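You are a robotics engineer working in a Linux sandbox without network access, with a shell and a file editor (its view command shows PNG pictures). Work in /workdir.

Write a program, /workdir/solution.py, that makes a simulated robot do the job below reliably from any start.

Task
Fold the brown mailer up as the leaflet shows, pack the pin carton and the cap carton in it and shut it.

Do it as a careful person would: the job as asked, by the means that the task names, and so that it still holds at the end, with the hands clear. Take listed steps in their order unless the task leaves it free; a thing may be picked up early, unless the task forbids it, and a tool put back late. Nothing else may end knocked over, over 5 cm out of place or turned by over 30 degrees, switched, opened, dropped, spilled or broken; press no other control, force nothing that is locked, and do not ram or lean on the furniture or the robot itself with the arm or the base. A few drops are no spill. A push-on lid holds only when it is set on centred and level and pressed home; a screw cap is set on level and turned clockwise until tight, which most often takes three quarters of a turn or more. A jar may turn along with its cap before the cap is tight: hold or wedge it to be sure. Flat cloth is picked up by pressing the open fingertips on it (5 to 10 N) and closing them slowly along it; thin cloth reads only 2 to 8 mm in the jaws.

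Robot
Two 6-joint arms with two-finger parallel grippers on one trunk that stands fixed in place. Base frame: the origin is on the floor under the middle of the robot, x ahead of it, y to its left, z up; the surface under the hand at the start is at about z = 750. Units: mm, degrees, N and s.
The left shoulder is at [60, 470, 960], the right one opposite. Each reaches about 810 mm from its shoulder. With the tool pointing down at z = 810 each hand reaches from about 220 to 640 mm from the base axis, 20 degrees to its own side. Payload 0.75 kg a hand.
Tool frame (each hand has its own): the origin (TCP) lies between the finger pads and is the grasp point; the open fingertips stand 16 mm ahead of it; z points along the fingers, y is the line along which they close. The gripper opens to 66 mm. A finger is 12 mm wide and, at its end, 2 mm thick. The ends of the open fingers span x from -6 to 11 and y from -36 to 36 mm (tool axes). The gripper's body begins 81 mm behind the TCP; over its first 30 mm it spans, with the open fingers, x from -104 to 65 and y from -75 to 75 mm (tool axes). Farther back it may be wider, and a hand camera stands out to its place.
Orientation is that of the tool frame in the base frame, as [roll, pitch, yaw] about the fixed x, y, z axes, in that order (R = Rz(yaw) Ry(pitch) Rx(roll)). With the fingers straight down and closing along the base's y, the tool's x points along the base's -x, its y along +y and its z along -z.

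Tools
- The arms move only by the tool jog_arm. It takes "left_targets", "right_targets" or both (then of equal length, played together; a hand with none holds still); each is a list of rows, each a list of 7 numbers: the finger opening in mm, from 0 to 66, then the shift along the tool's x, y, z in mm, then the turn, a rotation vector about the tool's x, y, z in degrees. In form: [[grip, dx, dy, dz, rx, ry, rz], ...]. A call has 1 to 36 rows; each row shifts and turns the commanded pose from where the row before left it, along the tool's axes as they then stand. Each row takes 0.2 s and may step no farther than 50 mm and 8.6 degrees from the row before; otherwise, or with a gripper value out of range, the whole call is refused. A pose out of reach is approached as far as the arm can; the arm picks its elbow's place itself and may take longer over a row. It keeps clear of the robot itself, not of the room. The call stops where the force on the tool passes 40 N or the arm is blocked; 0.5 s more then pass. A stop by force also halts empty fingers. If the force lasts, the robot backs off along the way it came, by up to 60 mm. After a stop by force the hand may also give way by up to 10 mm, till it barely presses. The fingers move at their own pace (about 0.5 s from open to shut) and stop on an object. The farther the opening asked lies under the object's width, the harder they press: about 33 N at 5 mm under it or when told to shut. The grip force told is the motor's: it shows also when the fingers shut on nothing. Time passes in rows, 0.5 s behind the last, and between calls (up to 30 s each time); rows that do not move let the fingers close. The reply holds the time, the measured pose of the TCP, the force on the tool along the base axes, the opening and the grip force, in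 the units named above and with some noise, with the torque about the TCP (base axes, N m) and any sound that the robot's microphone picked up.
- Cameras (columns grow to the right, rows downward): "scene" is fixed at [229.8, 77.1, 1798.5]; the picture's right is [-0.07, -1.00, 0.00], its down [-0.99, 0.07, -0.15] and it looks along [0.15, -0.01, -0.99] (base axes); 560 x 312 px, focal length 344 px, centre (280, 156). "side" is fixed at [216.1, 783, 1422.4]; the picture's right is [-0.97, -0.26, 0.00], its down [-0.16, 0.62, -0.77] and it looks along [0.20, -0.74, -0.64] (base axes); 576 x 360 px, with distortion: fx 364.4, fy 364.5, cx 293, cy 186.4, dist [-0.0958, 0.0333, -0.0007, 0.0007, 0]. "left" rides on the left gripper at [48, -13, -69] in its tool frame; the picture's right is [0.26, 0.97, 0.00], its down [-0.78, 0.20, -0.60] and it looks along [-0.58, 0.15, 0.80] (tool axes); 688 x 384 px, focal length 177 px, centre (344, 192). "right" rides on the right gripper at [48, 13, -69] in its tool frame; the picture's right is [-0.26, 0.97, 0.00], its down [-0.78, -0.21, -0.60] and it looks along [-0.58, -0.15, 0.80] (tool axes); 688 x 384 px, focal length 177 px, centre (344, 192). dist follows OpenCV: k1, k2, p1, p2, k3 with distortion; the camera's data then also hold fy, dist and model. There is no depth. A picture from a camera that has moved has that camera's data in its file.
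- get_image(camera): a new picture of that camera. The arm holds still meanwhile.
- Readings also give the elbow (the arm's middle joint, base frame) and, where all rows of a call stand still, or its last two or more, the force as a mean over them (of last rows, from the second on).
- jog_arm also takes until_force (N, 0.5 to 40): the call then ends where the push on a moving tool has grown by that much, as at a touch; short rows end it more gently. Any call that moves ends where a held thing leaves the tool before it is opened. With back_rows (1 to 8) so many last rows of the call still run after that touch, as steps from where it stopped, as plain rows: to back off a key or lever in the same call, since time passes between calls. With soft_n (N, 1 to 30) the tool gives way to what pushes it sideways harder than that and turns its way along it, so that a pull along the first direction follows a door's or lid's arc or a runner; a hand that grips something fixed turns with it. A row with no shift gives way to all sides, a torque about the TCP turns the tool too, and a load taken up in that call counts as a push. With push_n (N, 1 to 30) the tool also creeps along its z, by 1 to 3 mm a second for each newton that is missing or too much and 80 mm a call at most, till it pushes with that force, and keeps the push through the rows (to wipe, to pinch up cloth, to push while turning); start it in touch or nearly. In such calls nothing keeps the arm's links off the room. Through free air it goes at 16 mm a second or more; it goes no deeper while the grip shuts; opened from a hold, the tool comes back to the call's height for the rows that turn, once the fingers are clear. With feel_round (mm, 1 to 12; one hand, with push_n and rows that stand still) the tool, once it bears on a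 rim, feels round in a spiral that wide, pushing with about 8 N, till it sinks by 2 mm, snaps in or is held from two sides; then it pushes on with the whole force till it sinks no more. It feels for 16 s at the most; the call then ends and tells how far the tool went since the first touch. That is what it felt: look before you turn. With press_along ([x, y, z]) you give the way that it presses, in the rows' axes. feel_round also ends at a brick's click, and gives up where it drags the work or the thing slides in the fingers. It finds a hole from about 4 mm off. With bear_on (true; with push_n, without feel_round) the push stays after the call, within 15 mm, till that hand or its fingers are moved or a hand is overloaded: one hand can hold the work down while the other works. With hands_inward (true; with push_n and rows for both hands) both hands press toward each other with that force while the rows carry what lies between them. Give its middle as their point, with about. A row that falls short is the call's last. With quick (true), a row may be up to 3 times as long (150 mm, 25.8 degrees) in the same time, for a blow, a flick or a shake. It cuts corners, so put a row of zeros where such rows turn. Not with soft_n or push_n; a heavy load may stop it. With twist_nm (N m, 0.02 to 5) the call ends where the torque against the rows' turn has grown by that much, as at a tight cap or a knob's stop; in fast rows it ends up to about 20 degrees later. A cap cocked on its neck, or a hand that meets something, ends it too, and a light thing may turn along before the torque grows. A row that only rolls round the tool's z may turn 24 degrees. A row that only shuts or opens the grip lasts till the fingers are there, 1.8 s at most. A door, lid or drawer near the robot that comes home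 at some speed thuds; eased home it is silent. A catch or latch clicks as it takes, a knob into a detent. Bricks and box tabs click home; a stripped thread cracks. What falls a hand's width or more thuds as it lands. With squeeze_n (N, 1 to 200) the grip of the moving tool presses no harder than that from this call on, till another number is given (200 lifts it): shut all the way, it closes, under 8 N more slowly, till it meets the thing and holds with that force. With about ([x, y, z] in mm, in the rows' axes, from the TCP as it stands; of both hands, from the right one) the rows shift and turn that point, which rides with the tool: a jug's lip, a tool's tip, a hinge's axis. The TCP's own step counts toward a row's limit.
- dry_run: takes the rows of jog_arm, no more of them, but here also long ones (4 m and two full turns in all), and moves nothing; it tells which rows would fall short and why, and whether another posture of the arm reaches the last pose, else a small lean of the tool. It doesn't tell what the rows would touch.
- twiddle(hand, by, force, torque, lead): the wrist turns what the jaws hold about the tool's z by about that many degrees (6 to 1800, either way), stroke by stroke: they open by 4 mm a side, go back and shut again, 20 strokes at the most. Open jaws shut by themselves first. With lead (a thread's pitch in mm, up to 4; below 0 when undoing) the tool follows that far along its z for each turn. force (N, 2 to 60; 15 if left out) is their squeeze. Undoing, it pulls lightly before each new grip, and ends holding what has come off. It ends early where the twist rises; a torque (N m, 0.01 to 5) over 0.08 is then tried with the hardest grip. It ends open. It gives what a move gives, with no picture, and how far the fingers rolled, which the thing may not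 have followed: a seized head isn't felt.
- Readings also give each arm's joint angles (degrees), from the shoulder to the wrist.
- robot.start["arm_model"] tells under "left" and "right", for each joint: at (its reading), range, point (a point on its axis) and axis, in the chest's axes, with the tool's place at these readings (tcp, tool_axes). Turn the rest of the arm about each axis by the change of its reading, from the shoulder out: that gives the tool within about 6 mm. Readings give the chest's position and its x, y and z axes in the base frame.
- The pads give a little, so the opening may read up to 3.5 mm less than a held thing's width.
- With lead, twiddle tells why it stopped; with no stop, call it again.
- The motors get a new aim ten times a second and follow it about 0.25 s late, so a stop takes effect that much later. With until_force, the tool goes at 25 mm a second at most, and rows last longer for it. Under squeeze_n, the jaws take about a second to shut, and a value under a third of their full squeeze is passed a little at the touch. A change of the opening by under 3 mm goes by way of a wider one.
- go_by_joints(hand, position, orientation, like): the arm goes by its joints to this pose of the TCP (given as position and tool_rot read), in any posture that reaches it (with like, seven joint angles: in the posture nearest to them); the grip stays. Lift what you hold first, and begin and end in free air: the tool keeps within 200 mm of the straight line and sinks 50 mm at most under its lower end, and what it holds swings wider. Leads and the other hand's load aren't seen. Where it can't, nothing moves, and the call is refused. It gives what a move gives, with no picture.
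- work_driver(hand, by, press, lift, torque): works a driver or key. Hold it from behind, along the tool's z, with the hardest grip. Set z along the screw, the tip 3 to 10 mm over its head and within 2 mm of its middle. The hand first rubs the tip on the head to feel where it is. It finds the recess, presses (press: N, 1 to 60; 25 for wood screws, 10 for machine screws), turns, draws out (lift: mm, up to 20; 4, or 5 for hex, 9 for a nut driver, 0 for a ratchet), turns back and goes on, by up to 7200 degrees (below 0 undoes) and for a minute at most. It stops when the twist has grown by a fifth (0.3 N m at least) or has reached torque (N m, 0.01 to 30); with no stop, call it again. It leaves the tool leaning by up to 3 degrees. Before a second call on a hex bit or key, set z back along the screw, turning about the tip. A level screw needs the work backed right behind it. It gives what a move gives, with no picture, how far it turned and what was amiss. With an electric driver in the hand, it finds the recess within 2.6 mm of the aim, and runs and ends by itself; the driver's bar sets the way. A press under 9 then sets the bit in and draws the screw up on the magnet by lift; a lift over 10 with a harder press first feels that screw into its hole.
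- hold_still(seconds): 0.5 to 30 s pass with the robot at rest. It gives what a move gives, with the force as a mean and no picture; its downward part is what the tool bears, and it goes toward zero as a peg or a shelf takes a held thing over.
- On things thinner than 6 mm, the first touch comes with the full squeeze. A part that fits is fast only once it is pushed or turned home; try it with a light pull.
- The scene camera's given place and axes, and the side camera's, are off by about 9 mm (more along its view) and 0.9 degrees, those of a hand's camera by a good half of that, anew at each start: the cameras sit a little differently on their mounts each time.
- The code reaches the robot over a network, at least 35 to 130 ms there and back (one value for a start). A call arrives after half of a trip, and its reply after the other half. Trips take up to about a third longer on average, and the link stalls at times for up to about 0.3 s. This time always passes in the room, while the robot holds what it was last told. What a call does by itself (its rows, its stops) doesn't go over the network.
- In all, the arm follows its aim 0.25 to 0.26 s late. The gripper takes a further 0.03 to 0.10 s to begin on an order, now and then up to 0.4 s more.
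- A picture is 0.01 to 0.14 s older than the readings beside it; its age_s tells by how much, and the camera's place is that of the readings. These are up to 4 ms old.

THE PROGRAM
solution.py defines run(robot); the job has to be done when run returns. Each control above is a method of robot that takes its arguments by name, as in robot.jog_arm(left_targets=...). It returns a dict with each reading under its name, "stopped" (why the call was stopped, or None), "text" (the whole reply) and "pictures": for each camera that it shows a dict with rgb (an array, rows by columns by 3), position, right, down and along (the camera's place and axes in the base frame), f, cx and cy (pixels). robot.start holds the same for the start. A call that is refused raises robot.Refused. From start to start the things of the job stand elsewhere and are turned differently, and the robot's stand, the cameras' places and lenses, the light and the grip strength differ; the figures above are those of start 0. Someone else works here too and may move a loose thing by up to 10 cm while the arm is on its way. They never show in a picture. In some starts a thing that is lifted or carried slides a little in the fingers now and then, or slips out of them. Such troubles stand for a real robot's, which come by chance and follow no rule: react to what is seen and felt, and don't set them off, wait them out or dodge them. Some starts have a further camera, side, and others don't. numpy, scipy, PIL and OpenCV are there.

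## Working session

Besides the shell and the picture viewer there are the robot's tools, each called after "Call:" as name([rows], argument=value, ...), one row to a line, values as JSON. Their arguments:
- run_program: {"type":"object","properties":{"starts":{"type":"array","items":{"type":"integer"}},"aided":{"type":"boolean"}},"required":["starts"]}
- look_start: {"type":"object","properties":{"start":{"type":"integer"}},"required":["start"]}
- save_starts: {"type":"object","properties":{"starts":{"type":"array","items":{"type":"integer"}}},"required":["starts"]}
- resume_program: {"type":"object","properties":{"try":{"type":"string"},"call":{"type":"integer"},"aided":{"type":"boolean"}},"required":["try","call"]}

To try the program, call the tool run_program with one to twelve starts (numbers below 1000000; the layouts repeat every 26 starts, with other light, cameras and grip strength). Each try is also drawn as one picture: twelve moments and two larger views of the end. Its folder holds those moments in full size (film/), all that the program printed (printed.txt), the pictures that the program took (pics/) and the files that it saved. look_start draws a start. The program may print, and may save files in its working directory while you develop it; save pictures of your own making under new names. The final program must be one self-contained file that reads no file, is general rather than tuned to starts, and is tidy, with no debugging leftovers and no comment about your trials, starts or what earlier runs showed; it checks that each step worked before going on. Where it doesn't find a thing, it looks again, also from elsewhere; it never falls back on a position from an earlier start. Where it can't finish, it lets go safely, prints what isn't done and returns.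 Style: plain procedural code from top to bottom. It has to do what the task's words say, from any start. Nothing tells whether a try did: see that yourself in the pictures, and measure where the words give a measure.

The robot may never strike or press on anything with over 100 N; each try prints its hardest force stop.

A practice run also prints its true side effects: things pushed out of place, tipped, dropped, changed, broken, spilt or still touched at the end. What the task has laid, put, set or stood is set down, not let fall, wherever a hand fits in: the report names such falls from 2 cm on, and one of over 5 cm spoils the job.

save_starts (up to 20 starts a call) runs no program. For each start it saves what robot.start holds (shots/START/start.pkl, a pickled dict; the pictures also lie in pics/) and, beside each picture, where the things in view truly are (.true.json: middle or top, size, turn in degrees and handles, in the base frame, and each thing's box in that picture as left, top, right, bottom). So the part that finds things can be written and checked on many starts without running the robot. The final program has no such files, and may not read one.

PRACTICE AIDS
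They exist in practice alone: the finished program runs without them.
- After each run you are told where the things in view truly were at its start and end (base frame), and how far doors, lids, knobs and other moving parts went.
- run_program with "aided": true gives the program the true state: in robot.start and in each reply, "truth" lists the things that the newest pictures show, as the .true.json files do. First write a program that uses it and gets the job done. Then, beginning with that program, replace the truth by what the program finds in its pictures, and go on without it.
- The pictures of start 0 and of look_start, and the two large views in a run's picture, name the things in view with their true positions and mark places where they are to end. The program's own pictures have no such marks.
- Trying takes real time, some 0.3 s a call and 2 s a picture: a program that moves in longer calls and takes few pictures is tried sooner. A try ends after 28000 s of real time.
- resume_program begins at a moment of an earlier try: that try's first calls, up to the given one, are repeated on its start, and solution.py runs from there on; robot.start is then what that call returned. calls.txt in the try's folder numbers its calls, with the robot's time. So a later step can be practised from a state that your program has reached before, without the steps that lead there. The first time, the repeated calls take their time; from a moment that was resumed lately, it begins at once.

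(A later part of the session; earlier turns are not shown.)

Call:
run_program(starts=[1,3,5,7,10,12,13,14,17,18,20,22], aided=true)

```text
start 1: the program ran to its end; ended at 989 s after 394 calls; force stops 0; side effects: none; picture: runs/067_start1/film.png
truly, at the start (base frame, mm): brown mailer middle [306.0, 10.0, 751.0], turned -125.0 degrees; pin carton middle [358.0, 284.0, 758.0], turned 51.0 degrees; brown mailer inside top [309.0, 8.0, 753.0], turned -125.0 degrees; cap carton middle [309.0, -301.0, 759.0], turned -175.0 degrees; brown mailer right lid wing middle [381.0, -163.0, 751.0], turned to 0.0 degrees (shut 90.0, open 0.0); brown mailer right back ear middle [310.0, -124.0, 751.0], turned to 0.0 degrees (shut 90.0, open 0.0); brown mailer lid middle [437.0, -82.0, 751.0], turned to -0.0 degrees (shut 90.0, open 0.0); brown mailer back wall middle [372.0, -37.0, 751.0], turned to -0.0 degrees (shut 90.0, open 0.0); brown mailer tuck flap middle [500.0, -125.0, 751.0], turned to -0.0 degrees (shut 90.0, open 0.0); brown mailer right outer wall middle [238.0, -87.0, 751.0], turned to -0.0 degrees (shut 90.0, open 0.0); brown mailer right wall top middle [220.0, -114.0, 751.0], turned to -0.0 degrees (shut 90.0, open 0.0); brown mailer left lid wing middle [494.0, -1.0, 751.0], turned to 0.0 degrees (shut 90.0, open 0.0); brown mailer right inner wall middle [201.0, -140.0, 751.0], turned to -0.0 degrees (shut 90.0, open 0.0); brown mailer left back ear middle [433.0, 52.0, 751.0], turned to 0.0 degrees (shut 90.0, open 0.0); brown mailer right front ear middle [179.0, -33.0, 751.0], turned to -0.0 degrees (shut 90.0, open 0.0); brown mailer front wall middle [240.0, 56.0, 751.0], turned to 0.0 degrees (shut 90.0, open 0.0)
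truly, at the end (base frame, mm): brown mailer middle [368.0, 8.0, 751.0], turned -91.0 degrees; pin carton middle [542.0, 306.0, 758.0], turned 40.0 degrees; brown mailer inside top [372.0, 8.0, 753.0], turned -91.0 degrees; cap carton middle [468.0, -315.0, 759.0], turned 140.0 degrees; green plug middle [295.0, -555.0, 757.0], turned -90.0 degrees; red plug middle [367.0, -555.0, 757.0], turned -90.0 degrees; white plug middle [331.0, -633.0, 757.0], turned -90.0 degrees; black plug middle [439.0, -553.0, 757.0], turned -90.0 degrees; blue plug middle [403.0, -635.0, 757.0], turned -90.0 degrees; yellow plug middle [475.0, -635.0, 757.0], turned -90.0 degrees; brown mailer right inner wall middle [365.0, -169.0, 770.0], turned to 21.2 degrees (shut 90.0, open 0.0)
truly, parts that move: brown mailer right lid wing turns from 90 (shut) to 0 (open) degrees: 0 at the start, -10.1 to 61.4 on the way, 0.9 at the end; brown mailer right back ear turns from 90 (shut) to 0 (open) degrees: 0 at the start, -45.1 to 143.8 on the way, 84.1 at the end; brown mailer lid turns from 90 (shut) to 0 (open) degrees: -0 at the start, -2.9 to 1.3 on the way, -0 at the end; brown mailer back wall turns from 90 (shut) to 0 (open) degrees: -0 at the start, -0.1 to 152.6 on the way, 90.1 at the end; brown mailer tuck flap turns from 90 (shut) to 0 (open) degrees: -0 at the start, -0 to 0.2 on the way, 0.1 at the end; brown mailer right outer wall turns from 90 (shut) to 0 (open) degrees: -0 at the start, -1.4 to 12.7 on the way, 0 at the end; brown mailer right wall top turns from 90 (shut) to 0 (open) degrees: -0 at the start, -0.3 to 20.4 on the way, 14.5 at the end; brown mailer left lid wing turns from 90 (shut) to 0 (open) degrees: 0 at the start, 0 to 0.3 on the way, 0.2 at the end
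SUMMARY step 8 t 988.9 real 1450 ['8:the side flap did not come up', '8:the side flap did not come up', '8:the side flap did not come up'] [0 3 1 y-1] Rin=21

start 3: the program ran to its end; ended at 1172 s after 457 calls; force stops 0; side effects: none; picture: runs/067_start3/film.png
truly, at the start (base frame, mm): brown mailer middle [359.0, -51.0, 751.0], turned -94.0 degrees; pin carton middle [306.0, 294.0, 758.0], turned 57.0 degrees; brown mailer inside top [363.0, -51.0, 753.0], turned -94.0 degrees; cap carton middle [465.0, -283.0, 759.0], turned 7.0 degrees; brown mailer left wall top middle [368.0, 99.0, 751.0], turned to -0.0 degrees (shut 90.0, open 0.0); brown mailer right wall top middle [349.0, -202.0, 751.0], turned to -0.0 degrees (shut 90.0, open 0.0); brown mailer left inner wall middle [370.0, 131.0, 751.0], turned to -0.0 degrees (shut 90.0, open 0.0); brown mailer left outer wall middle [366.0, 67.0, 751.0], turned to -0.0 degrees (shut 90.0, open 0.0); brown mailer right inner wall middle [347.0, -234.0, 751.0], turned to -0.0 degrees (shut 90.0, open 0.0); brown mailer right outer wall middle [351.0, -169.0, 751.0], turned to -0.0 degrees (shut 90.0, open 0.0); brown mailer left front ear middle [286.0, 61.0, 751.0], turned to -0.0 degrees (shut 90.0, open 0.0); brown mailer right back ear middle [431.0, -163.0, 751.0], turned to 0.0 degrees (shut 90.0, open 0.0); brown mailer right front ear middle [273.0, -153.0, 751.0], turned to -0.0 degrees (shut 90.0, open 0.0); brown mailer left back ear middle [445.0, 51.0, 751.0], turned to 0.0 degrees (shut 90.0, open 0.0); brown mailer front wall middle [278.0, -46.0, 751.0], turned to 0.0 degrees (shut 90.0, open 0.0); brown mailer right lid wing middle [513.0, -160.0, 751.0], turned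 to 0.0 degrees (shut 90.0, open 0.0)
truly, at the end (base frame, mm): brown mailer middle [385.0, 0.0, 751.0], turned -96.0 degrees; pin carton middle [393.0, 38.0, 761.0], turned -7.0 degrees; brown mailer inside top [389.0, -1.0, 753.0], turned -96.0 degrees; cap carton middle [382.0, -31.0, 762.0], turned -6.0 degrees; green plug middle [295.0, -555.0, 757.0], turned -90.0 degrees; red plug middle [367.0, -555.0, 757.0], turned -90.0 degrees; white plug middle [331.0, -633.0, 757.0], turned -90.0 degrees; black plug middle [439.0, -553.0, 757.0], turned -90.0 degrees; blue plug middle [403.0, -635.0, 757.0], turned -90.0 degrees; yellow plug middle [475.0, -635.0, 757.0], turned -90.0 degrees
truly, parts that move: brown mailer left wall top turns from 90 (shut) to 0 (open) degrees: -0 at the start, -0.7 to 97.9 on the way, 78.1 at the end; brown mailer right wall top turns from 90 (shut) to 0 (open) degrees: -0 at the start, -0.5 to 98 on the way, 76 at the end; brown mailer left inner wall turns from 90 (shut) to 0 (open) degrees: -0 at the start, -0.7 to 122 on the way, 101.1 at the end; brown mailer left outer wall turns from 90 (shut) to 0 (open) degrees: -0 at the start, -0.1 to 90.4 on the way, 89.6 at the end; brown mailer right inner wall turns from 90 (shut) to 0 (open) degrees: -0 at the start, -0.6 to 119.7 on the way, 103.1 at the end; brown mailer right outer wall turns from 90 (shut) to 0 (open) degrees: -0 at the start, -1.5 to 90.4 on the way, 89.7 at the end; brown mailer left front ear turns from 90 (shut) to 0 (open) degrees: -0 at the start, -16.1 to 141.5 on the way, 89.4 at the end; brown mailer right back ear turns from 90 (shut) to 0 (open) degrees: 0 at the start, -34.1 to 142.8 on the way, 89.5 at the end
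SUMMARY step 13 t 1171.5 real 1742  [2 -5 1 y-1]

start 5: the program ran to its end; ended at 1153 s after 452 calls; force stops 0; side effects: none; picture: runs/067_start5/film.png
truly, at the start (base frame, mm): brown mailer middle [347.0, 13.0, 751.0], turned -97.0 degrees; pin carton middle [307.0, 330.0, 758.0], turned -135.0 degrees; brown mailer inside top [351.0, 13.0, 753.0], turned -97.0 degrees; cap carton middle [402.0, -326.0, 759.0], turned 80.0 degrees; brown mailer right inner wall middle [324.0, -168.0, 751.0], turned to -0.0 degrees (shut 90.0, open 0.0); brown mailer right wall top middle [328.0, -136.0, 751.0], turned to -0.0 degrees (shut 90.0, open 0.0); brown mailer left outer wall middle [363.0, 130.0, 751.0], turned to -0.0 degrees (shut 90.0, open 0.0); brown mailer right back ear middle [412.0, -103.0, 751.0], turned to 0.0 degrees (shut 90.0, open 0.0); brown mailer left front ear middle [282.0, 130.0, 751.0], turned to -0.0 degrees (shut 90.0, open 0.0); brown mailer right outer wall middle [332.0, -104.0, 751.0], turned to -0.0 degrees (shut 90.0, open 0.0); brown mailer left wall top middle [367.0, 163.0, 751.0], turned to -0.0 degrees (shut 90.0, open 0.0); brown mailer left inner wall middle [371.0, 195.0, 751.0], turned to -0.0 degrees (shut 90.0, open 0.0); brown mailer left back ear middle [440.0, 110.0, 751.0], turned to 0.0 degrees (shut 90.0, open 0.0); brown mailer right lid wing middle [494.0, -105.0, 751.0], turned to 0.0 degrees (shut 90.0, open 0.0); brown mailer front wall middle [267.0, 24.0, 751.0], turned to 0.0 degrees (shut 90.0, open 0.0); brown mailer right front ear middle [255.0, -83.0, 751.0], turned to -0.0 degrees (shut 90.0, open 0.0)
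truly, at the end (base frame, mm): brown mailer middle [393.0, 2.0, 751.0], turned -88.0 degrees; pin carton middle [396.0, 37.0, 761.0], turned -180.0 degrees; brown mailer inside top [397.0, 2.0, 753.0], turned -88.0 degrees; cap carton middle [390.0, -31.0, 762.0], turned -178.0 degrees; green plug middle [295.0, -505.0, 757.0], turned -90.0 degrees; red plug middle [367.0, -505.0, 757.0], turned -90.0 degrees; white plug middle [331.0, -583.0, 757.0], turned -90.0 degrees; blue plug middle [403.0, -585.0, 757.0], turned -90.0 degrees; black plug middle [439.0, -503.0, 757.0], turned -90.0 degrees; yellow plug middle [475.0, -585.0, 757.0], turned -90.0 degrees
truly, parts that move: brown mailer right inner wall turns from 90 (shut) to 0 (open) degrees: -0 at the start, -0.2 to 118.9 on the way, 102.3 at the end; brown mailer right wall top turns from 90 (shut) to 0 (open) degrees: -0 at the start, -0.5 to 98.7 on the way, 76.8 at the end; brown mailer left outer wall turns from 90 (shut) to 0 (open) degrees: -0 at the start, -0.1 to 90.4 on the way, 89.6 at the end; brown mailer right back ear turns from 90 (shut) to 0 (open) degrees: 0 at the start, -37.7 to 147.1 on the way, 89.5 at the end; brown mailer left front ear turns from 90 (shut) to 0 (open) degrees: -0 at the start, -13.9 to 145.9 on the way, 89.8 at the end; brown mailer right outer wall turns from 90 (shut) to 0 (open) degrees: -0 at the start, -1.5 to 90.4 on the way, 89.7 at the end; brown mailer left wall top turns from 90 (shut) to 0 (open) degrees: -0 at the start, -0.2 to 98.3 on the way, 80.5 at the end; brown mailer left inner wall turns from 90 (shut) to 0 (open) degrees: -0 at the start, -0.2 to 112.4 on the way, 98.7 at the end
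SUMMARY step 13 t 1152.7 real 1766  [-4 2 1 y0]

start 7: the program ran to its end; ended at 1185 s after 483 calls; force stops 0; side effects: none; picture: runs/067_start7/film.png
truly, at the start (base frame, mm): brown mailer middle [321.0, -55.0, 751.0], turned -124.0 degrees; pin carton middle [410.0, 285.0, 758.0], turned 26.0 degrees; brown mailer inside top [324.0, -57.0, 753.0], turned -124.0 degrees; cap carton middle [319.0, -334.0, 759.0], turned -172.0 degrees; brown mailer right lid wing middle [399.0, -226.0, 751.0], turned to 0.0 degrees (shut 90.0, open 0.0); brown mailer right back ear middle [327.0, -188.0, 751.0], turned to 0.0 degrees (shut 90.0, open 0.0); brown mailer lid middle [454.0, -145.0, 751.0], turned to -0.0 degrees (shut 90.0, open 0.0); brown mailer back wall middle [388.0, -100.0, 751.0], turned to -0.0 degrees (shut 90.0, open 0.0); brown mailer tuck flap middle [517.0, -187.0, 751.0], turned to -0.0 degrees (shut 90.0, open 0.0); brown mailer right outer wall middle [255.0, -152.0, 751.0], turned to -0.0 degrees (shut 90.0, open 0.0); brown mailer right wall top middle [236.0, -179.0, 751.0], turned to -0.0 degrees (shut 90.0, open 0.0); brown mailer right inner wall middle [219.0, -206.0, 751.0], turned to -0.0 degrees (shut 90.0, open 0.0); brown mailer left front ear middle [315.0, 79.0, 751.0], turned to -0.0 degrees (shut 90.0, open 0.0); brown mailer left lid wing middle [509.0, -63.0, 751.0], turned to 0.0 degrees (shut 90.0, open 0.0); brown mailer front wall middle [254.0, -9.0, 751.0], turned to 0.0 degrees (shut 90.0, open 0.0); brown mailer left back ear middle [447.0, -10.0, 751.0], turned to 0.0 degrees (shut 90.0, open 0.0)
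truly, at the end (base frame, mm): brown mailer middle [395.0, 5.0, 751.0], turned -86.0 degrees; pin carton middle [396.0, 44.0, 761.0], turned 3.0 degrees; brown mailer inside top [399.0, 5.0, 753.0], turned -86.0 degrees; cap carton middle [399.0, -23.0, 762.0], turned -175.0 degrees; green plug middle [295.0, -605.0, 757.0], turned -90.0 degrees; red plug middle [367.0, -605.0, 757.0], turned -90.0 degrees; black plug middle [439.0, -603.0, 757.0], turned -90.0 degrees; white plug middle [331.0, -683.0, 757.0], turned -90.0 degrees; blue plug middle [403.0, -685.0, 757.0], turned -90.0 degrees; yellow plug middle [475.0, -685.0, 757.0], turned -90.0 degrees
truly, parts that move: brown mailer right lid wing turns from 90 (shut) to 0 (open) degrees: 0 at the start, -10.7 to 155.7 on the way, 90 at the end; brown mailer right back ear turns from 90 (shut) to 0 (open) degrees: 0 at the start, -37 to 142.6 on the way, 89.5 at the end; brown mailer lid turns from 90 (shut) to 0 (open) degrees: -0 at the start, -4 to 91.4 on the way, 91.4 at the end; brown mailer back wall turns from 90 (shut) to 0 (open) degrees: -0 at the start, -0.1 to 150.4 on the way, 91.3 at the end; brown mailer tuck flap turns from 90 (shut) to 0 (open) degrees: -0 at the start, -0 to 120.4 on the way, 88 at the end; brown mailer right outer wall turns from 90 (shut) to 0 (open) degrees: -0 at the start, -1.5 to 90.4 on the way, 89.6 at the end; brown mailer right wall top turns from 90 (shut) to 0 (open) degrees: -0 at the start, -0.7 to 98.2 on the way, 78.2 at the end; brown mailer right inner wall turns from 90 (shut) to 0 (open) degrees: -0 at the start, -0.3 to 114.5 on the way, 101 at the end
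SUMMARY step 13 t 1184.7 real 1749 ['9:the pin carton has moved'] [-4 6 1 y1]

start 10: the program ran to its end; ended at 1191 s after 478 calls; force stops 0; side effects: none; picture: runs/067_start10/film.png
truly, at the start (base frame, mm): brown mailer middle [361.0, 147.0, 751.0], turned -116.0 degrees; pin carton middle [364.0, 397.0, 758.0], turned 87.0 degrees; brown mailer inside top [365.0, 146.0, 753.0], turned -116.0 degrees; cap carton middle [528.0, -188.0, 759.0], turned -79.0 degrees; blue plug middle [403.0, -535.0, 757.0], turned -90.0 degrees; white plug middle [331.0, -533.0, 757.0], turned -90.0 degrees; yellow plug middle [475.0, -535.0, 757.0], turned -90.0 degrees; red plug middle [367.0, -455.0, 757.0], turned -90.0 degrees; black plug middle [439.0, -453.0, 757.0], turned -90.0 degrees; green plug middle [295.0, -455.0, 757.0], turned -90.0 degrees; brown mailer left front ear middle [337.0, 279.0, 751.0], turned to -0.0 degrees (shut 90.0, open 0.0); brown mailer left wall top middle [428.0, 283.0, 751.0], turned to -0.0 degrees (shut 90.0, open 0.0); brown mailer left inner wall middle [442.0, 312.0, 751.0], turned to -0.0 degrees (shut 90.0, open 0.0); brown mailer left outer wall middle [413.0, 253.0, 751.0], turned to -0.0 degrees (shut 90.0, open 0.0); brown mailer front wall middle [289.0, 183.0, 751.0], turned to 0.0 degrees (shut 90.0, open 0.0); brown mailer left back ear middle [480.0, 209.0, 751.0], turned to 0.0 degrees (shut 90.0, open 0.0)
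truly, at the end (base frame, mm): brown mailer middle [380.0, -1.0, 751.0], turned -96.0 degrees; pin carton middle [383.0, 31.0, 761.0], turned -7.0 degrees; brown mailer inside top [384.0, -1.0, 753.0], turned -96.0 degrees; cap carton middle [375.0, -36.0, 762.0], turned -5.0 degrees; white plug middle [331.0, -533.0, 757.0], turned -90.0 degrees; green plug middle [295.0, -455.0, 757.0], turned -90.0 degrees; red plug middle [367.0, -455.0, 757.0], turned -90.0 degrees; blue plug middle [403.0, -535.0, 757.0], turned -90.0 degrees; black plug middle [439.0, -453.0, 757.0], turned -90.0 degrees; yellow plug middle [475.0, -535.0, 757.0], turned -90.0 degrees
truly, parts that move: brown mailer left front ear turns from 90 (shut) to 0 (open) degrees: -0 at the start, -13.4 to 146.2 on the way, 89.4 at the end; brown mailer left wall top turns from 90 (shut) to 0 (open) degrees: -0 at the start, -1 to 98.9 on the way, 84.2 at the end; brown mailer left inner wall turns from 90 (shut) to 0 (open) degrees: -0 at the start, -0.1 to 111 on the way, 95.1 at the end; brown mailer left outer wall turns from 90 (shut) to 0 (open) degrees: -0 at the start, -0.1 to 90.4 on the way, 89.6 at the end; brown mailer front wall turns from 90 (shut) to 0 (open) degrees: 0 at the start, 0 to 141.3 on the way, 87.5 at the end; brown mailer left back ear turns from 90 (shut) to 0 (open) degrees: 0 at the start, -41.7 to 146.5 on the way, 89.5 at the end; brown mailer right outer wall turns from 90 (shut) to 0 (open) degrees: -0 at the start, -3.2 to 90.4 on the way, 89.6 at the end; brown mailer right wall top turns from 90 (shut) to 0 (open) degrees: -0 at the start, -1 to 98.3 on the way, 83.2 at the end
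SUMMARY step 13 t 1191.3 real 1715 ['5:the right back ear jams'] [-1 -1 1 y0]

start 12: the program ran to its end; ended at 1153 s after 467 calls; force stops 0; side effects: none; picture: runs/067_start12/film.png
truly, at the start (base frame, mm): brown mailer middle [326.0, -7.0, 751.0], turned -70.0 degrees; pin carton middle [315.0, 318.0, 758.0], turned 84.0 degrees; brown mailer inside top [330.0, -5.0, 753.0], turned -70.0 degrees; cap carton middle [348.0, -275.0, 759.0], turned 25.0 degrees; brown mailer right wall top middle [377.0, -149.0, 751.0], turned to -0.0 degrees (shut 90.0, open 0.0); brown mailer right inner wall middle [388.0, -179.0, 751.0], turned to -0.0 degrees (shut 90.0, open 0.0); brown mailer right outer wall middle [366.0, -118.0, 751.0], turned to -0.0 degrees (shut 90.0, open 0.0); brown mailer right back ear middle [437.0, -81.0, 751.0], turned to 0.0 degrees (shut 90.0, open 0.0); brown mailer right front ear middle [288.0, -135.0, 751.0], turned to -0.0 degrees (shut 90.0, open 0.0); brown mailer right lid wing middle [510.0, -45.0, 751.0], turned to 0.0 degrees (shut 90.0, open 0.0); brown mailer back wall middle [402.0, 21.0, 751.0], turned to -0.0 degrees (shut 90.0, open 0.0); brown mailer front wall middle [250.0, -34.0, 751.0], turned to 0.0 degrees (shut 90.0, open 0.0); brown mailer lid middle [477.0, 48.0, 751.0], turned to -0.0 degrees (shut 90.0, open 0.0); brown mailer left wall top middle [275.0, 135.0, 751.0], turned to -0.0 degrees (shut 90.0, open 0.0); brown mailer left inner wall middle [264.0, 165.0, 751.0], turned to -0.0 degrees (shut 90.0, open 0.0); brown mailer left outer wall middle [286.0, 104.0, 751.0], turned to -0.0 degrees (shut 90.0, open 0.0)
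truly, at the end (base frame, mm): brown mailer middle [388.0, 3.0, 751.0], turned -91.0 degrees; pin carton middle [394.0, 46.0, 761.0], turned -5.0 degrees; brown mailer inside top [392.0, 3.0, 753.0], turned -91.0 degrees; cap carton middle [387.0, -28.0, 762.0], turned -2.0 degrees; green plug middle [295.0, -555.0, 757.0], turned -90.0 degrees; red plug middle [367.0, -555.0, 757.0], turned -90.0 degrees; white plug middle [331.0, -633.0, 757.0], turned -90.0 degrees; black plug middle [439.0, -553.0, 757.0], turned -90.0 degrees; blue plug middle [403.0, -635.0, 757.0], turned -90.0 degrees; yellow plug middle [475.0, -635.0, 757.0], turned -90.0 degrees
truly, parts that move: brown mailer right wall top turns from 90 (shut) to 0 (open) degrees: -0 at the start, -0.2 to 99.4 on the way, 82.2 at the end; brown mailer right inner wall turns from 90 (shut) to 0 (open) degrees: -0 at the start, -0 to 111.4 on the way, 97.1 at the end; brown mailer right outer wall turns from 90 (shut) to 0 (open) degrees: -0 at the start, -1.6 to 90.4 on the way, 89.6 at the end; brown mailer right back ear turns from 90 (shut) to 0 (open) degrees: 0 at the start, -33.8 to 145.4 on the way, 89.5 at the end; brown mailer right front ear turns from 90 (shut) to 0 (open) degrees: -0 at the start, -12.4 to 144.6 on the way, 89.4 at the end; brown mailer right lid wing turns from 90 (shut) to 0 (open) degrees: 0 at the start, -10.9 to 154.7 on the way, 91 at the end; brown mailer back wall turns from 90 (shut) to 0 (open) degrees: -0 at the start, -0.1 to 149.7 on the way, 91.3 at the end; brown mailer front wall turns from 90 (shut) to 0 (open) degrees: 0 at the start, 0 to 140.8 on the way, 82.6 at the end
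SUMMARY step 13 t 1153.0 real 1772 ['10:it is not seen in the box'] [-2 4 1 y0]

start 13: the program ran to its end; ended at 1234 s after 496 calls; force stops 0; side effects: none; picture: runs/067_start13/film.png
truly, at the start (base frame, mm): brown mailer middle [347.0, -62.0, 751.0], turned -83.0 degrees; pin carton middle [370.0, 231.0, 758.0], turned 174.0 degrees; brown mailer inside top [351.0, -61.0, 753.0], turned -83.0 degrees; cap carton middle [527.0, -260.0, 759.0], turned -106.0 degrees; brown mailer left front ear middle [254.0, 35.0, 751.0], turned to -0.0 degrees (shut 90.0, open 0.0); brown mailer left outer wall middle [332.0, 55.0, 751.0], turned to -0.0 degrees (shut 90.0, open 0.0); brown mailer left wall top middle [328.0, 88.0, 751.0], turned to -0.0 degrees (shut 90.0, open 0.0); brown mailer left inner wall middle [324.0, 120.0, 751.0], turned to -0.0 degrees (shut 90.0, open 0.0); brown mailer right front ear middle [282.0, -178.0, 751.0], turned to -0.0 degrees (shut 90.0, open 0.0); brown mailer front wall middle [267.0, -72.0, 751.0], turned to 0.0 degrees (shut 90.0, open 0.0); brown mailer left back ear middle [412.0, 55.0, 751.0], turned to 0.0 degrees (shut 90.0, open 0.0); brown mailer right outer wall middle [362.0, -179.0, 751.0], turned to -0.0 degrees (shut 90.0, open 0.0); brown mailer right wall top middle [366.0, -211.0, 751.0], turned to -0.0 degrees (shut 90.0, open 0.0); brown mailer right inner wall middle [370.0, -243.0, 751.0], turned to -0.0 degrees (shut 90.0, open 0.0); brown mailer back wall middle [427.0, -51.0, 751.0], turned to -0.0 degrees (shut 90.0, open 0.0); brown mailer right back ear middle [440.0, -158.0, 751.0], turned to 0.0 degrees (shut 90.0, open 0.0)
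truly, at the end (base frame, mm): brown mailer middle [314.0, 20.0, 751.0], turned -96.0 degrees; pin carton middle [323.0, 52.0, 761.0], turned -8.0 degrees; brown mailer inside top [318.0, 19.0, 753.0], turned -96.0 degrees; cap carton middle [323.0, -13.0, 762.0], turned -9.0 degrees; green plug middle [345.0, -605.0, 757.0], turned -90.0 degrees; red plug middle [417.0, -605.0, 757.0], turned -90.0 degrees; white plug middle [381.0, -683.0, 757.0], turned -90.0 degrees; black plug middle [489.0, -603.0, 757.0], turned -90.0 degrees; blue plug middle [453.0, -685.0, 757.0], turned -90.0 degrees; yellow plug middle [525.0, -685.0, 757.0], turned -90.0 degrees; brown mailer left lid wing middle [339.0, 94.0, 853.0], turned to 90.8 degrees (shut 90.0, open 0.0)
truly, parts that move: brown mailer left front ear turns from 90 (shut) to 0 (open) degrees: -0 at the start, -20 to 146.2 on the way, 89.7 at the end; brown mailer left outer wall turns from 90 (shut) to 0 (open) degrees: -0 at the start, -0.1 to 90.4 on the way, 89.6 at the end; brown mailer left wall top turns from 90 (shut) to 0 (open) degrees: -0 at the start, -0.6 to 99.2 on the way, 82.3 at the end; brown mailer left inner wall turns from 90 (shut) to 0 (open) degrees: -0 at the start, -0.5 to 108.2 on the way, 96.9 at the end; brown mailer right front ear turns from 90 (shut) to 0 (open) degrees: -0 at the start, -20 to 144.1 on the way, 89.6 at the end; brown mailer front wall turns from 90 (shut) to 0 (open) degrees: 0 at the start, 0 to 143.5 on the way, 82.3 at the end; brown mailer left back ear turns from 90 (shut) to 0 (open) degrees: 0 at the start, -34.7 to 143.2 on the way, 89.5 at the end; brown mailer right outer wall turns from 90 (shut) to 0 (open) degrees: -0 at the start, -1.6 to 90.4 on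 the way, 89.6 at the end
SUMMARY step 13 t 1234.0 real 1731 ['1:the pin carton has moved', '13:it does not stay shut', '13:a pose was out of reach', '13:a pose was out of reach'] [-5 3 1 y0] Llidw=91

start 14: the program ran to its end; ended at 1214 s after 484 calls; force stops 0; side effects: none; picture: runs/067_start14/film.png
truly, at the start (base frame, mm): brown mailer middle [397.0, -9.0, 751.0], turned -119.0 degrees; pin carton middle [347.0, 316.0, 758.0], turned 53.0 degrees; brown mailer inside top [400.0, -11.0, 753.0], turned -119.0 degrees; cap carton middle [417.0, -237.0, 759.0], turned -90.0 degrees; brown mailer right back ear middle [415.0, -142.0, 751.0], turned to 0.0 degrees (shut 90.0, open 0.0); brown mailer right inner wall middle [309.0, -169.0, 751.0], turned to -0.0 degrees (shut 90.0, open 0.0); brown mailer right wall top middle [324.0, -141.0, 751.0], turned to -0.0 degrees (shut 90.0, open 0.0); brown mailer right outer wall middle [340.0, -112.0, 751.0], turned to -0.0 degrees (shut 90.0, open 0.0); brown mailer right lid wing middle [490.0, -173.0, 751.0], turned to 0.0 degrees (shut 90.0, open 0.0); brown mailer right front ear middle [275.0, -65.0, 751.0], turned to -0.0 degrees (shut 90.0, open 0.0); brown mailer back wall middle [468.0, -48.0, 751.0], turned to -0.0 degrees (shut 90.0, open 0.0); brown mailer left front ear middle [379.0, 123.0, 751.0], turned to -0.0 degrees (shut 90.0, open 0.0); brown mailer lid middle [537.0, -87.0, 751.0], turned to -0.0 degrees (shut 90.0, open 0.0); brown mailer front wall middle [326.0, 30.0, 751.0], turned to 0.0 degrees (shut 90.0, open 0.0); brown mailer left outer wall middle [454.0, 94.0, 751.0], turned to -0.0 degrees (shut 90.0, open 0.0); brown mailer left wall top middle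 [470.0, 123.0, 751.0], turned to -0.0 degrees (shut 90.0, open 0.0)
truly, at the end (base frame, mm): brown mailer middle [388.0, 3.0, 751.0], turned -88.0 degrees; pin carton middle [392.0, 38.0, 761.0], turned 1.0 degrees; brown mailer inside top [392.0, 3.0, 753.0], turned -88.0 degrees; cap carton middle [387.0, -30.0, 762.0], turned 1.0 degrees; green plug middle [345.0, -555.0, 757.0], turned -90.0 degrees; red plug middle [417.0, -555.0, 757.0], turned -90.0 degrees; white plug middle [381.0, -633.0, 757.0], turned -90.0 degrees; black plug middle [489.0, -553.0, 757.0], turned -90.0 degrees; blue plug middle [453.0, -635.0, 757.0], turned -90.0 degrees; yellow plug middle [525.0, -635.0, 757.0], turned -90.0 degrees
truly, parts that move: brown mailer right back ear turns from 90 (shut) to 0 (open) degrees: 0 at the start, -35 to 142.7 on the way, 89.5 at the end; brown mailer right inner wall turns from 90 (shut) to 0 (open) degrees: -0 at the start, -0.3 to 119.4 on the way, 102.6 at the end; brown mailer right wall top turns from 90 (shut) to 0 (open) degrees: -0 at the start, -0.8 to 98.2 on the way, 76.5 at the end; brown mailer right outer wall turns from 90 (shut) to 0 (open) degrees: -0 at the start, -1.5 to 90.4 on the way, 89.7 at the end; brown mailer right lid wing turns from 90 (shut) to 0 (open) degrees: 0 at the start, -11.3 to 156.1 on the way, 93 at the end; brown mailer right front ear turns from 90 (shut) to 0 (open) degrees: -0 at the start, -7.6 to 141.7 on the way, 89.4 at the end; brown mailer back wall turns from 90 (shut) to 0 (open) degrees: -0 at the start, -0 to 149.9 on the way, 91.3 at the end; brown mailer left front ear turns from 90 (shut) to 0 (open) degrees: -0 at the start, -7.6 to 145.5 on the way, 89.4 at the end
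SUMMARY step 13 t 1213.7 real 1839 ['2:the cap carton has moved'] [-9 3 1 y0]

start 17: the program ran to its end; ended at 1164 s after 471 calls; force stops 0; side effects: none; picture: runs/067_start17/film.png
truly, at the start (base frame, mm): brown mailer middle [386.0, 21.0, 751.0], turned -124.0 degrees; pin carton middle [605.0, 187.0, 758.0], turned -85.0 degrees; brown mailer inside top [390.0, 19.0, 753.0], turned -124.0 degrees; cap carton middle [337.0, -223.0, 759.0], turned -166.0 degrees; brown mailer left front ear middle [380.0, 155.0, 751.0], turned to -0.0 degrees (shut 90.0, open 0.0); brown mailer left outer wall middle [452.0, 119.0, 751.0], turned to -0.0 degrees (shut 90.0, open 0.0); brown mailer left wall top middle [470.0, 147.0, 751.0], turned to -0.0 degrees (shut 90.0, open 0.0); brown mailer left inner wall middle [488.0, 173.0, 751.0], turned to -0.0 degrees (shut 90.0, open 0.0); brown mailer front wall middle [319.0, 66.0, 751.0], turned to 0.0 degrees (shut 90.0, open 0.0); brown mailer left back ear middle [512.0, 66.0, 751.0], turned to 0.0 degrees (shut 90.0, open 0.0); brown mailer right wall top middle [303.0, -104.0, 751.0], turned to -0.0 degrees (shut 90.0, open 0.0); brown mailer back wall middle [454.0, -24.0, 751.0], turned to -0.0 degrees (shut 90.0, open 0.0); brown mailer right inner wall middle [285.0, -131.0, 751.0], turned to -0.0 degrees (shut 90.0, open 0.0); brown mailer right outer wall middle [321.0, -77.0, 751.0], turned to -0.0 degrees (shut 90.0, open 0.0); brown mailer right back ear middle [393.0, -112.0, 751.0], turned to 0.0 degrees (shut 90.0, open 0.0); brown mailer right front ear middle [261.0, -24.0, 751.0], turned to -0.0 degrees (shut 90.0, open 0.0)
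truly, at the end (base frame, mm): brown mailer middle [391.0, 8.0, 751.0], turned -89.0 degrees; pin carton middle [393.0, 43.0, 761.0], turned -180.0 degrees; brown mailer inside top [395.0, 8.0, 753.0], turned -89.0 degrees; cap carton middle [389.0, -22.0, 762.0], turned 180.0 degrees; green plug middle [345.0, -605.0, 757.0], turned -90.0 degrees; red plug middle [417.0, -605.0, 757.0], turned -90.0 degrees; white plug middle [381.0, -683.0, 757.0], turned -90.0 degrees; black plug middle [489.0, -603.0, 757.0], turned -90.0 degrees; blue plug middle [453.0, -685.0, 757.0], turned -90.0 degrees; yellow plug middle [525.0, -685.0, 757.0], turned -90.0 degrees
truly, parts that move: brown mailer left front ear turns from 90 (shut) to 0 (open) degrees: -0 at the start, -10.4 to 145 on the way, 89.4 at the end; brown mailer left outer wall turns from 90 (shut) to 0 (open) degrees: -0 at the start, -0.1 to 90.4 on the way, 89.7 at the end; brown mailer left wall top turns from 90 (shut) to 0 (open) degrees: -0 at the start, -5.5 to 99.2 on the way, 76.2 at the end; brown mailer left inner wall turns from 90 (shut) to 0 (open) degrees: -0 at the start, -6 to 120.3 on the way, 103 at the end; brown mailer front wall turns from 90 (shut) to 0 (open) degrees: 0 at the start, 0 to 139.8 on the way, 83.5 at the end; brown mailer left back ear turns from 90 (shut) to 0 (open) degrees: 0 at the start, -31.9 to 149.4 on the way, 89.5 at the end; brown mailer right wall top turns from 90 (shut) to 0 (open) degrees: -0 at the start, -0.6 to 98.3 on the way, 81.1 at the end; brown mailer back wall turns from 90 (shut) to 0 (open) degrees: -0 at the start, -0.1 to 149.2 on the way, 91.3 at the end
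SUMMARY step 13 t 1163.5 real 1675  [1 6 1 y0]

start 18: the program ran to its end; ended at 1084 s after 424 calls; force stops 0; side effects: none; picture: runs/067_start18/film.png
truly, at the start (base frame, mm): brown mailer middle [378.0, 11.0, 751.0], turned -61.0 degrees; pin carton middle [554.0, 363.0, 758.0], turned 123.0 degrees; brown mailer inside top [381.0, 13.0, 753.0], turned -61.0 degrees; cap carton middle [473.0, -344.0, 759.0], turned 52.0 degrees; brown mailer right front ear middle [360.0, -122.0, 751.0], turned to -0.0 degrees (shut 90.0, open 0.0); brown mailer front wall middle [307.0, -28.0, 751.0], turned to 0.0 degrees (shut 90.0, open 0.0); brown mailer right outer wall middle [435.0, -92.0, 751.0], turned to -0.0 degrees (shut 90.0, open 0.0); brown mailer left back ear middle [395.0, 143.0, 751.0], turned to 0.0 degrees (shut 90.0, open 0.0); brown mailer right wall top middle [451.0, -121.0, 751.0], turned to -0.0 degrees (shut 90.0, open 0.0); brown mailer left wall top middle [304.0, 143.0, 751.0], turned to -0.0 degrees (shut 90.0, open 0.0); brown mailer left inner wall middle [289.0, 171.0, 751.0], turned to -0.0 degrees (shut 90.0, open 0.0); brown mailer left outer wall middle [320.0, 114.0, 751.0], turned to -0.0 degrees (shut 90.0, open 0.0); brown mailer left lid wing middle [470.0, 175.0, 751.0], turned to 0.0 degrees (shut 90.0, open 0.0); brown mailer right inner wall middle [466.0, -149.0, 751.0], turned to -0.0 degrees (shut 90.0, open 0.0); brown mailer right back ear middle [499.0, -45.0, 751.0], turned to 0.0 degrees (shut 90.0, open 0.0); brown mailer back wall middle [449.0, 50.0, 751.0], turned to -0.0 degrees (shut 90.0, open 0.0)
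truly, at the end (base frame, mm): brown mailer middle [384.0, -1.0, 751.0], turned -93.0 degrees; pin carton middle [385.0, 32.0, 761.0], turned -6.0 degrees; brown mailer inside top [388.0, -2.0, 753.0], turned -93.0 degrees; cap carton middle [378.0, -34.0, 762.0], turned 176.0 degrees; green plug middle [345.0, -505.0, 757.0], turned -90.0 degrees; white plug middle [381.0, -583.0, 757.0], turned -90.0 degrees; red plug middle [417.0, -505.0, 757.0], turned -90.0 degrees; blue plug middle [453.0, -585.0, 757.0], turned -90.0 degrees; black plug middle [489.0, -503.0, 757.0], turned -90.0 degrees; yellow plug middle [525.0, -585.0, 757.0], turned -90.0 degrees
truly, parts that move: brown mailer right front ear turns from 90 (shut) to 0 (open) degrees: -0 at the start, -11.6 to 145.8 on the way, 89.4 at the end; brown mailer front wall turns from 90 (shut) to 0 (open) degrees: 0 at the start, 0 to 140.4 on the way, 84.5 at the end; brown mailer right outer wall turns from 90 (shut) to 0 (open) degrees: -0 at the start, -1.5 to 90.4 on the way, 89.6 at the end; brown mailer left back ear turns from 90 (shut) to 0 (open) degrees: 0 at the start, -40.6 to 147.7 on the way, 89.5 at the end; brown mailer right wall top turns from 90 (shut) to 0 (open) degrees: -0 at the start, -0.6 to 98.4 on the way, 79.2 at the end; brown mailer left wall top turns from 90 (shut) to 0 (open) degrees: -0 at the start, -0.5 to 99.5 on the way, 81.1 at the end; brown mailer left inner wall turns from 90 (shut) to 0 (open) degrees: -0 at the start, -0.6 to 109.6 on the way, 98.1 at the end; brown mailer left outer wall turns from 90 (shut) to 0 (open) degrees: -0 at the start, -0.1 to 90.4 on the way, 89.6 at the end
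SUMMARY step 13 t 1084.2 real 1602  [-1 -1 1 y0]

start 20: the program ran to its end; ended at 1124 s after 451 calls; force stops 0; side effects: none; picture: runs/067_start20/film.png
truly, at the start (base frame, mm): brown mailer middle [373.0, -95.0, 751.0], turned -100.0 degrees; pin carton middle [306.0, 253.0, 758.0], turned -84.0 degrees; brown mailer inside top [377.0, -96.0, 753.0], turned -100.0 degrees; cap carton middle [452.0, -442.0, 759.0], turned 51.0 degrees; brown mailer right inner wall middle [341.0, -275.0, 751.0], turned to -0.0 degrees (shut 90.0, open 0.0); brown mailer left front ear middle [314.0, 25.0, 751.0], turned to -0.0 degrees (shut 90.0, open 0.0); brown mailer right wall top middle [347.0, -244.0, 751.0], turned to -0.0 degrees (shut 90.0, open 0.0); brown mailer right back ear middle [433.0, -215.0, 751.0], turned to 0.0 degrees (shut 90.0, open 0.0); brown mailer right outer wall middle [353.0, -211.0, 751.0], turned to -0.0 degrees (shut 90.0, open 0.0); brown mailer left outer wall middle [394.0, 21.0, 751.0], turned to -0.0 degrees (shut 90.0, open 0.0); brown mailer right lid wing middle [514.0, -221.0, 751.0], turned to 0.0 degrees (shut 90.0, open 0.0); brown mailer left wall top middle [400.0, 53.0, 751.0], turned to -0.0 degrees (shut 90.0, open 0.0); brown mailer front wall middle [294.0, -81.0, 751.0], turned to 0.0 degrees (shut 90.0, open 0.0); brown mailer left inner wall middle [406.0, 85.0, 751.0], turned to -0.0 degrees (shut 90.0, open 0.0); brown mailer right front ear middle [276.0, -187.0, 751.0], turned to -0.0 degrees (shut 90.0, open 0.0); brown mailer left back ear middle [471.0, -4.0, 751.0], turned to 0.0 degrees (shut 90.0, open 0.0)
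truly, at the end (base frame, mm): brown mailer middle [381.0, -1.0, 751.0], turned -91.0 degrees; pin carton middle [385.0, 35.0, 761.0], turned 178.0 degrees; brown mailer inside top [385.0, -1.0, 753.0], turned -91.0 degrees; cap carton middle [380.0, -32.0, 762.0], turned 177.0 degrees; green plug middle [345.0, -605.0, 757.0], turned -90.0 degrees; red plug middle [417.0, -605.0, 757.0], turned -90.0 degrees; white plug middle [381.0, -683.0, 757.0], turned -90.0 degrees; black plug middle [489.0, -603.0, 757.0], turned -90.0 degrees; blue plug middle [453.0, -685.0, 757.0], turned -90.0 degrees; yellow plug middle [525.0, -685.0, 757.0], turned -90.0 degrees
truly, parts that move: brown mailer right inner wall turns from 90 (shut) to 0 (open) degrees: -0 at the start, -0.5 to 111.2 on the way, 101.1 at the end; brown mailer left front ear turns from 90 (shut) to 0 (open) degrees: -0 at the start, -12.1 to 141.5 on the way, 89.4 at the end; brown mailer right wall top turns from 90 (shut) to 0 (open) degrees: -0 at the start, -0.9 to 98.5 on the way, 78 at the end; brown mailer right back ear turns from 90 (shut) to 0 (open) degrees: 0 at the start, -32.1 to 144.6 on the way, 89.5 at the end; brown mailer right outer wall turns from 90 (shut) to 0 (open) degrees: -0 at the start, -1.4 to 90.4 on the way, 89.6 at the end; brown mailer left outer wall turns from 90 (shut) to 0 (open) degrees: -0 at the start, -0.1 to 90.4 on the way, 89.6 at the end; brown mailer right lid wing turns from 90 (shut) to 0 (open) degrees: 0 at the start, -10.6 to 155.3 on the way, 90.8 at the end; brown mailer left wall top turns from 90 (shut) to 0 (open) degrees: -0 at the start, -0 to 98.5 on the way, 82.8 at the end
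SUMMARY step 13 t 1123.5 real 1757 ['1:a carton slipped out of the fingers'] [-7 0 1 y0]

start 22: the program ran to its end; ended at 1152 s after 460 calls; force stops 0; side effects: none; picture: runs/067_start22/film.png
truly, at the start (base frame, mm): brown mailer middle [370.0, -129.0, 751.0], turned -109.0 degrees; pin carton middle [535.0, 178.0, 758.0], turned 156.0 degrees; brown mailer inside top [374.0, -130.0, 753.0], turned -109.0 degrees; cap carton middle [441.0, -466.0, 759.0], turned -136.0 degrees; brown mailer right back ear middle [410.0, -256.0, 751.0], turned to 0.0 degrees (shut 90.0, open 0.0); brown mailer right inner wall middle [310.0, -301.0, 751.0], turned to -0.0 degrees (shut 90.0, open 0.0); brown mailer right lid wing middle [490.0, -274.0, 751.0], turned to 0.0 degrees (shut 90.0, open 0.0); brown mailer left front ear middle [330.0, -1.0, 751.0], turned to -0.0 degrees (shut 90.0, open 0.0); brown mailer right wall top middle [321.0, -271.0, 751.0], turned to -0.0 degrees (shut 90.0, open 0.0); brown mailer right outer wall middle [332.0, -240.0, 751.0], turned to -0.0 degrees (shut 90.0, open 0.0); brown mailer front wall middle [294.0, -102.0, 751.0], turned to 0.0 degrees (shut 90.0, open 0.0); brown mailer left outer wall middle [409.0, -17.0, 751.0], turned to -0.0 degrees (shut 90.0, open 0.0); brown mailer left wall top middle [420.0, 14.0, 751.0], turned to -0.0 degrees (shut 90.0, open 0.0); brown mailer left inner wall middle [430.0, 44.0, 751.0], turned to -0.0 degrees (shut 90.0, open 0.0); brown mailer lid middle [522.0, -181.0, 751.0], turned to -0.0 degrees (shut 90.0, open 0.0); brown mailer back wall middle [447.0, -155.0, 751.0], turned to -0.0 degrees (shut 90.0, open 0.0)
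truly, at the end (base frame, mm): brown mailer middle [381.0, 1.0, 751.0], turned -97.0 degrees; pin carton middle [386.0, 34.0, 761.0], turned -6.0 degrees; brown mailer inside top [385.0, 1.0, 753.0], turned -97.0 degrees; cap carton middle [381.0, -35.0, 762.0], turned -7.0 degrees; green plug middle [345.0, -655.0, 757.0], turned -90.0 degrees; red plug middle [417.0, -655.0, 757.0], turned -90.0 degrees; white plug middle [381.0, -733.0, 757.0], turned -90.0 degrees; black plug middle [489.0, -653.0, 757.0], turned -90.0 degrees; blue plug middle [453.0, -735.0, 757.0], turned -90.0 degrees; yellow plug middle [525.0, -735.0, 757.0], turned -90.0 degrees
truly, parts that move: brown mailer right back ear turns from 90 (shut) to 0 (open) degrees: 0 at the start, -35.6 to 144.2 on the way, 89.5 at the end; brown mailer right inner wall turns from 90 (shut) to 0 (open) degrees: -0 at the start, -0.4 to 112 on the way, 99.7 at the end; brown mailer right lid wing turns from 90 (shut) to 0 (open) degrees: 0 at the start, -12.1 to 155.2 on the way, 90 at the end; brown mailer left front ear turns from 90 (shut) to 0 (open) degrees: -0 at the start, -8.2 to 143.2 on the way, 89.5 at the end; brown mailer right wall top turns from 90 (shut) to 0 (open) degrees: -0 at the start, -0.7 to 98.8 on the way, 79.5 at the end; brown mailer right outer wall turns from 90 (shut) to 0 (open) degrees: -0 at the start, -1.4 to 90.4 on the way, 89.6 at the end; brown mailer front wall turns from 90 (shut) to 0 (open) degrees: 0 at the start, 0 to 138.8 on the way, 89 at the end; brown mailer left outer wall turns from 90 (shut) to 0 (open) degrees: -0 at the start, -0.1 to 90.4 on the way, 89.7 at the end
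SUMMARY step 13 t 1152.1 real 1700 ['13:it does not stay shut'] [1 2 1 y0]
```

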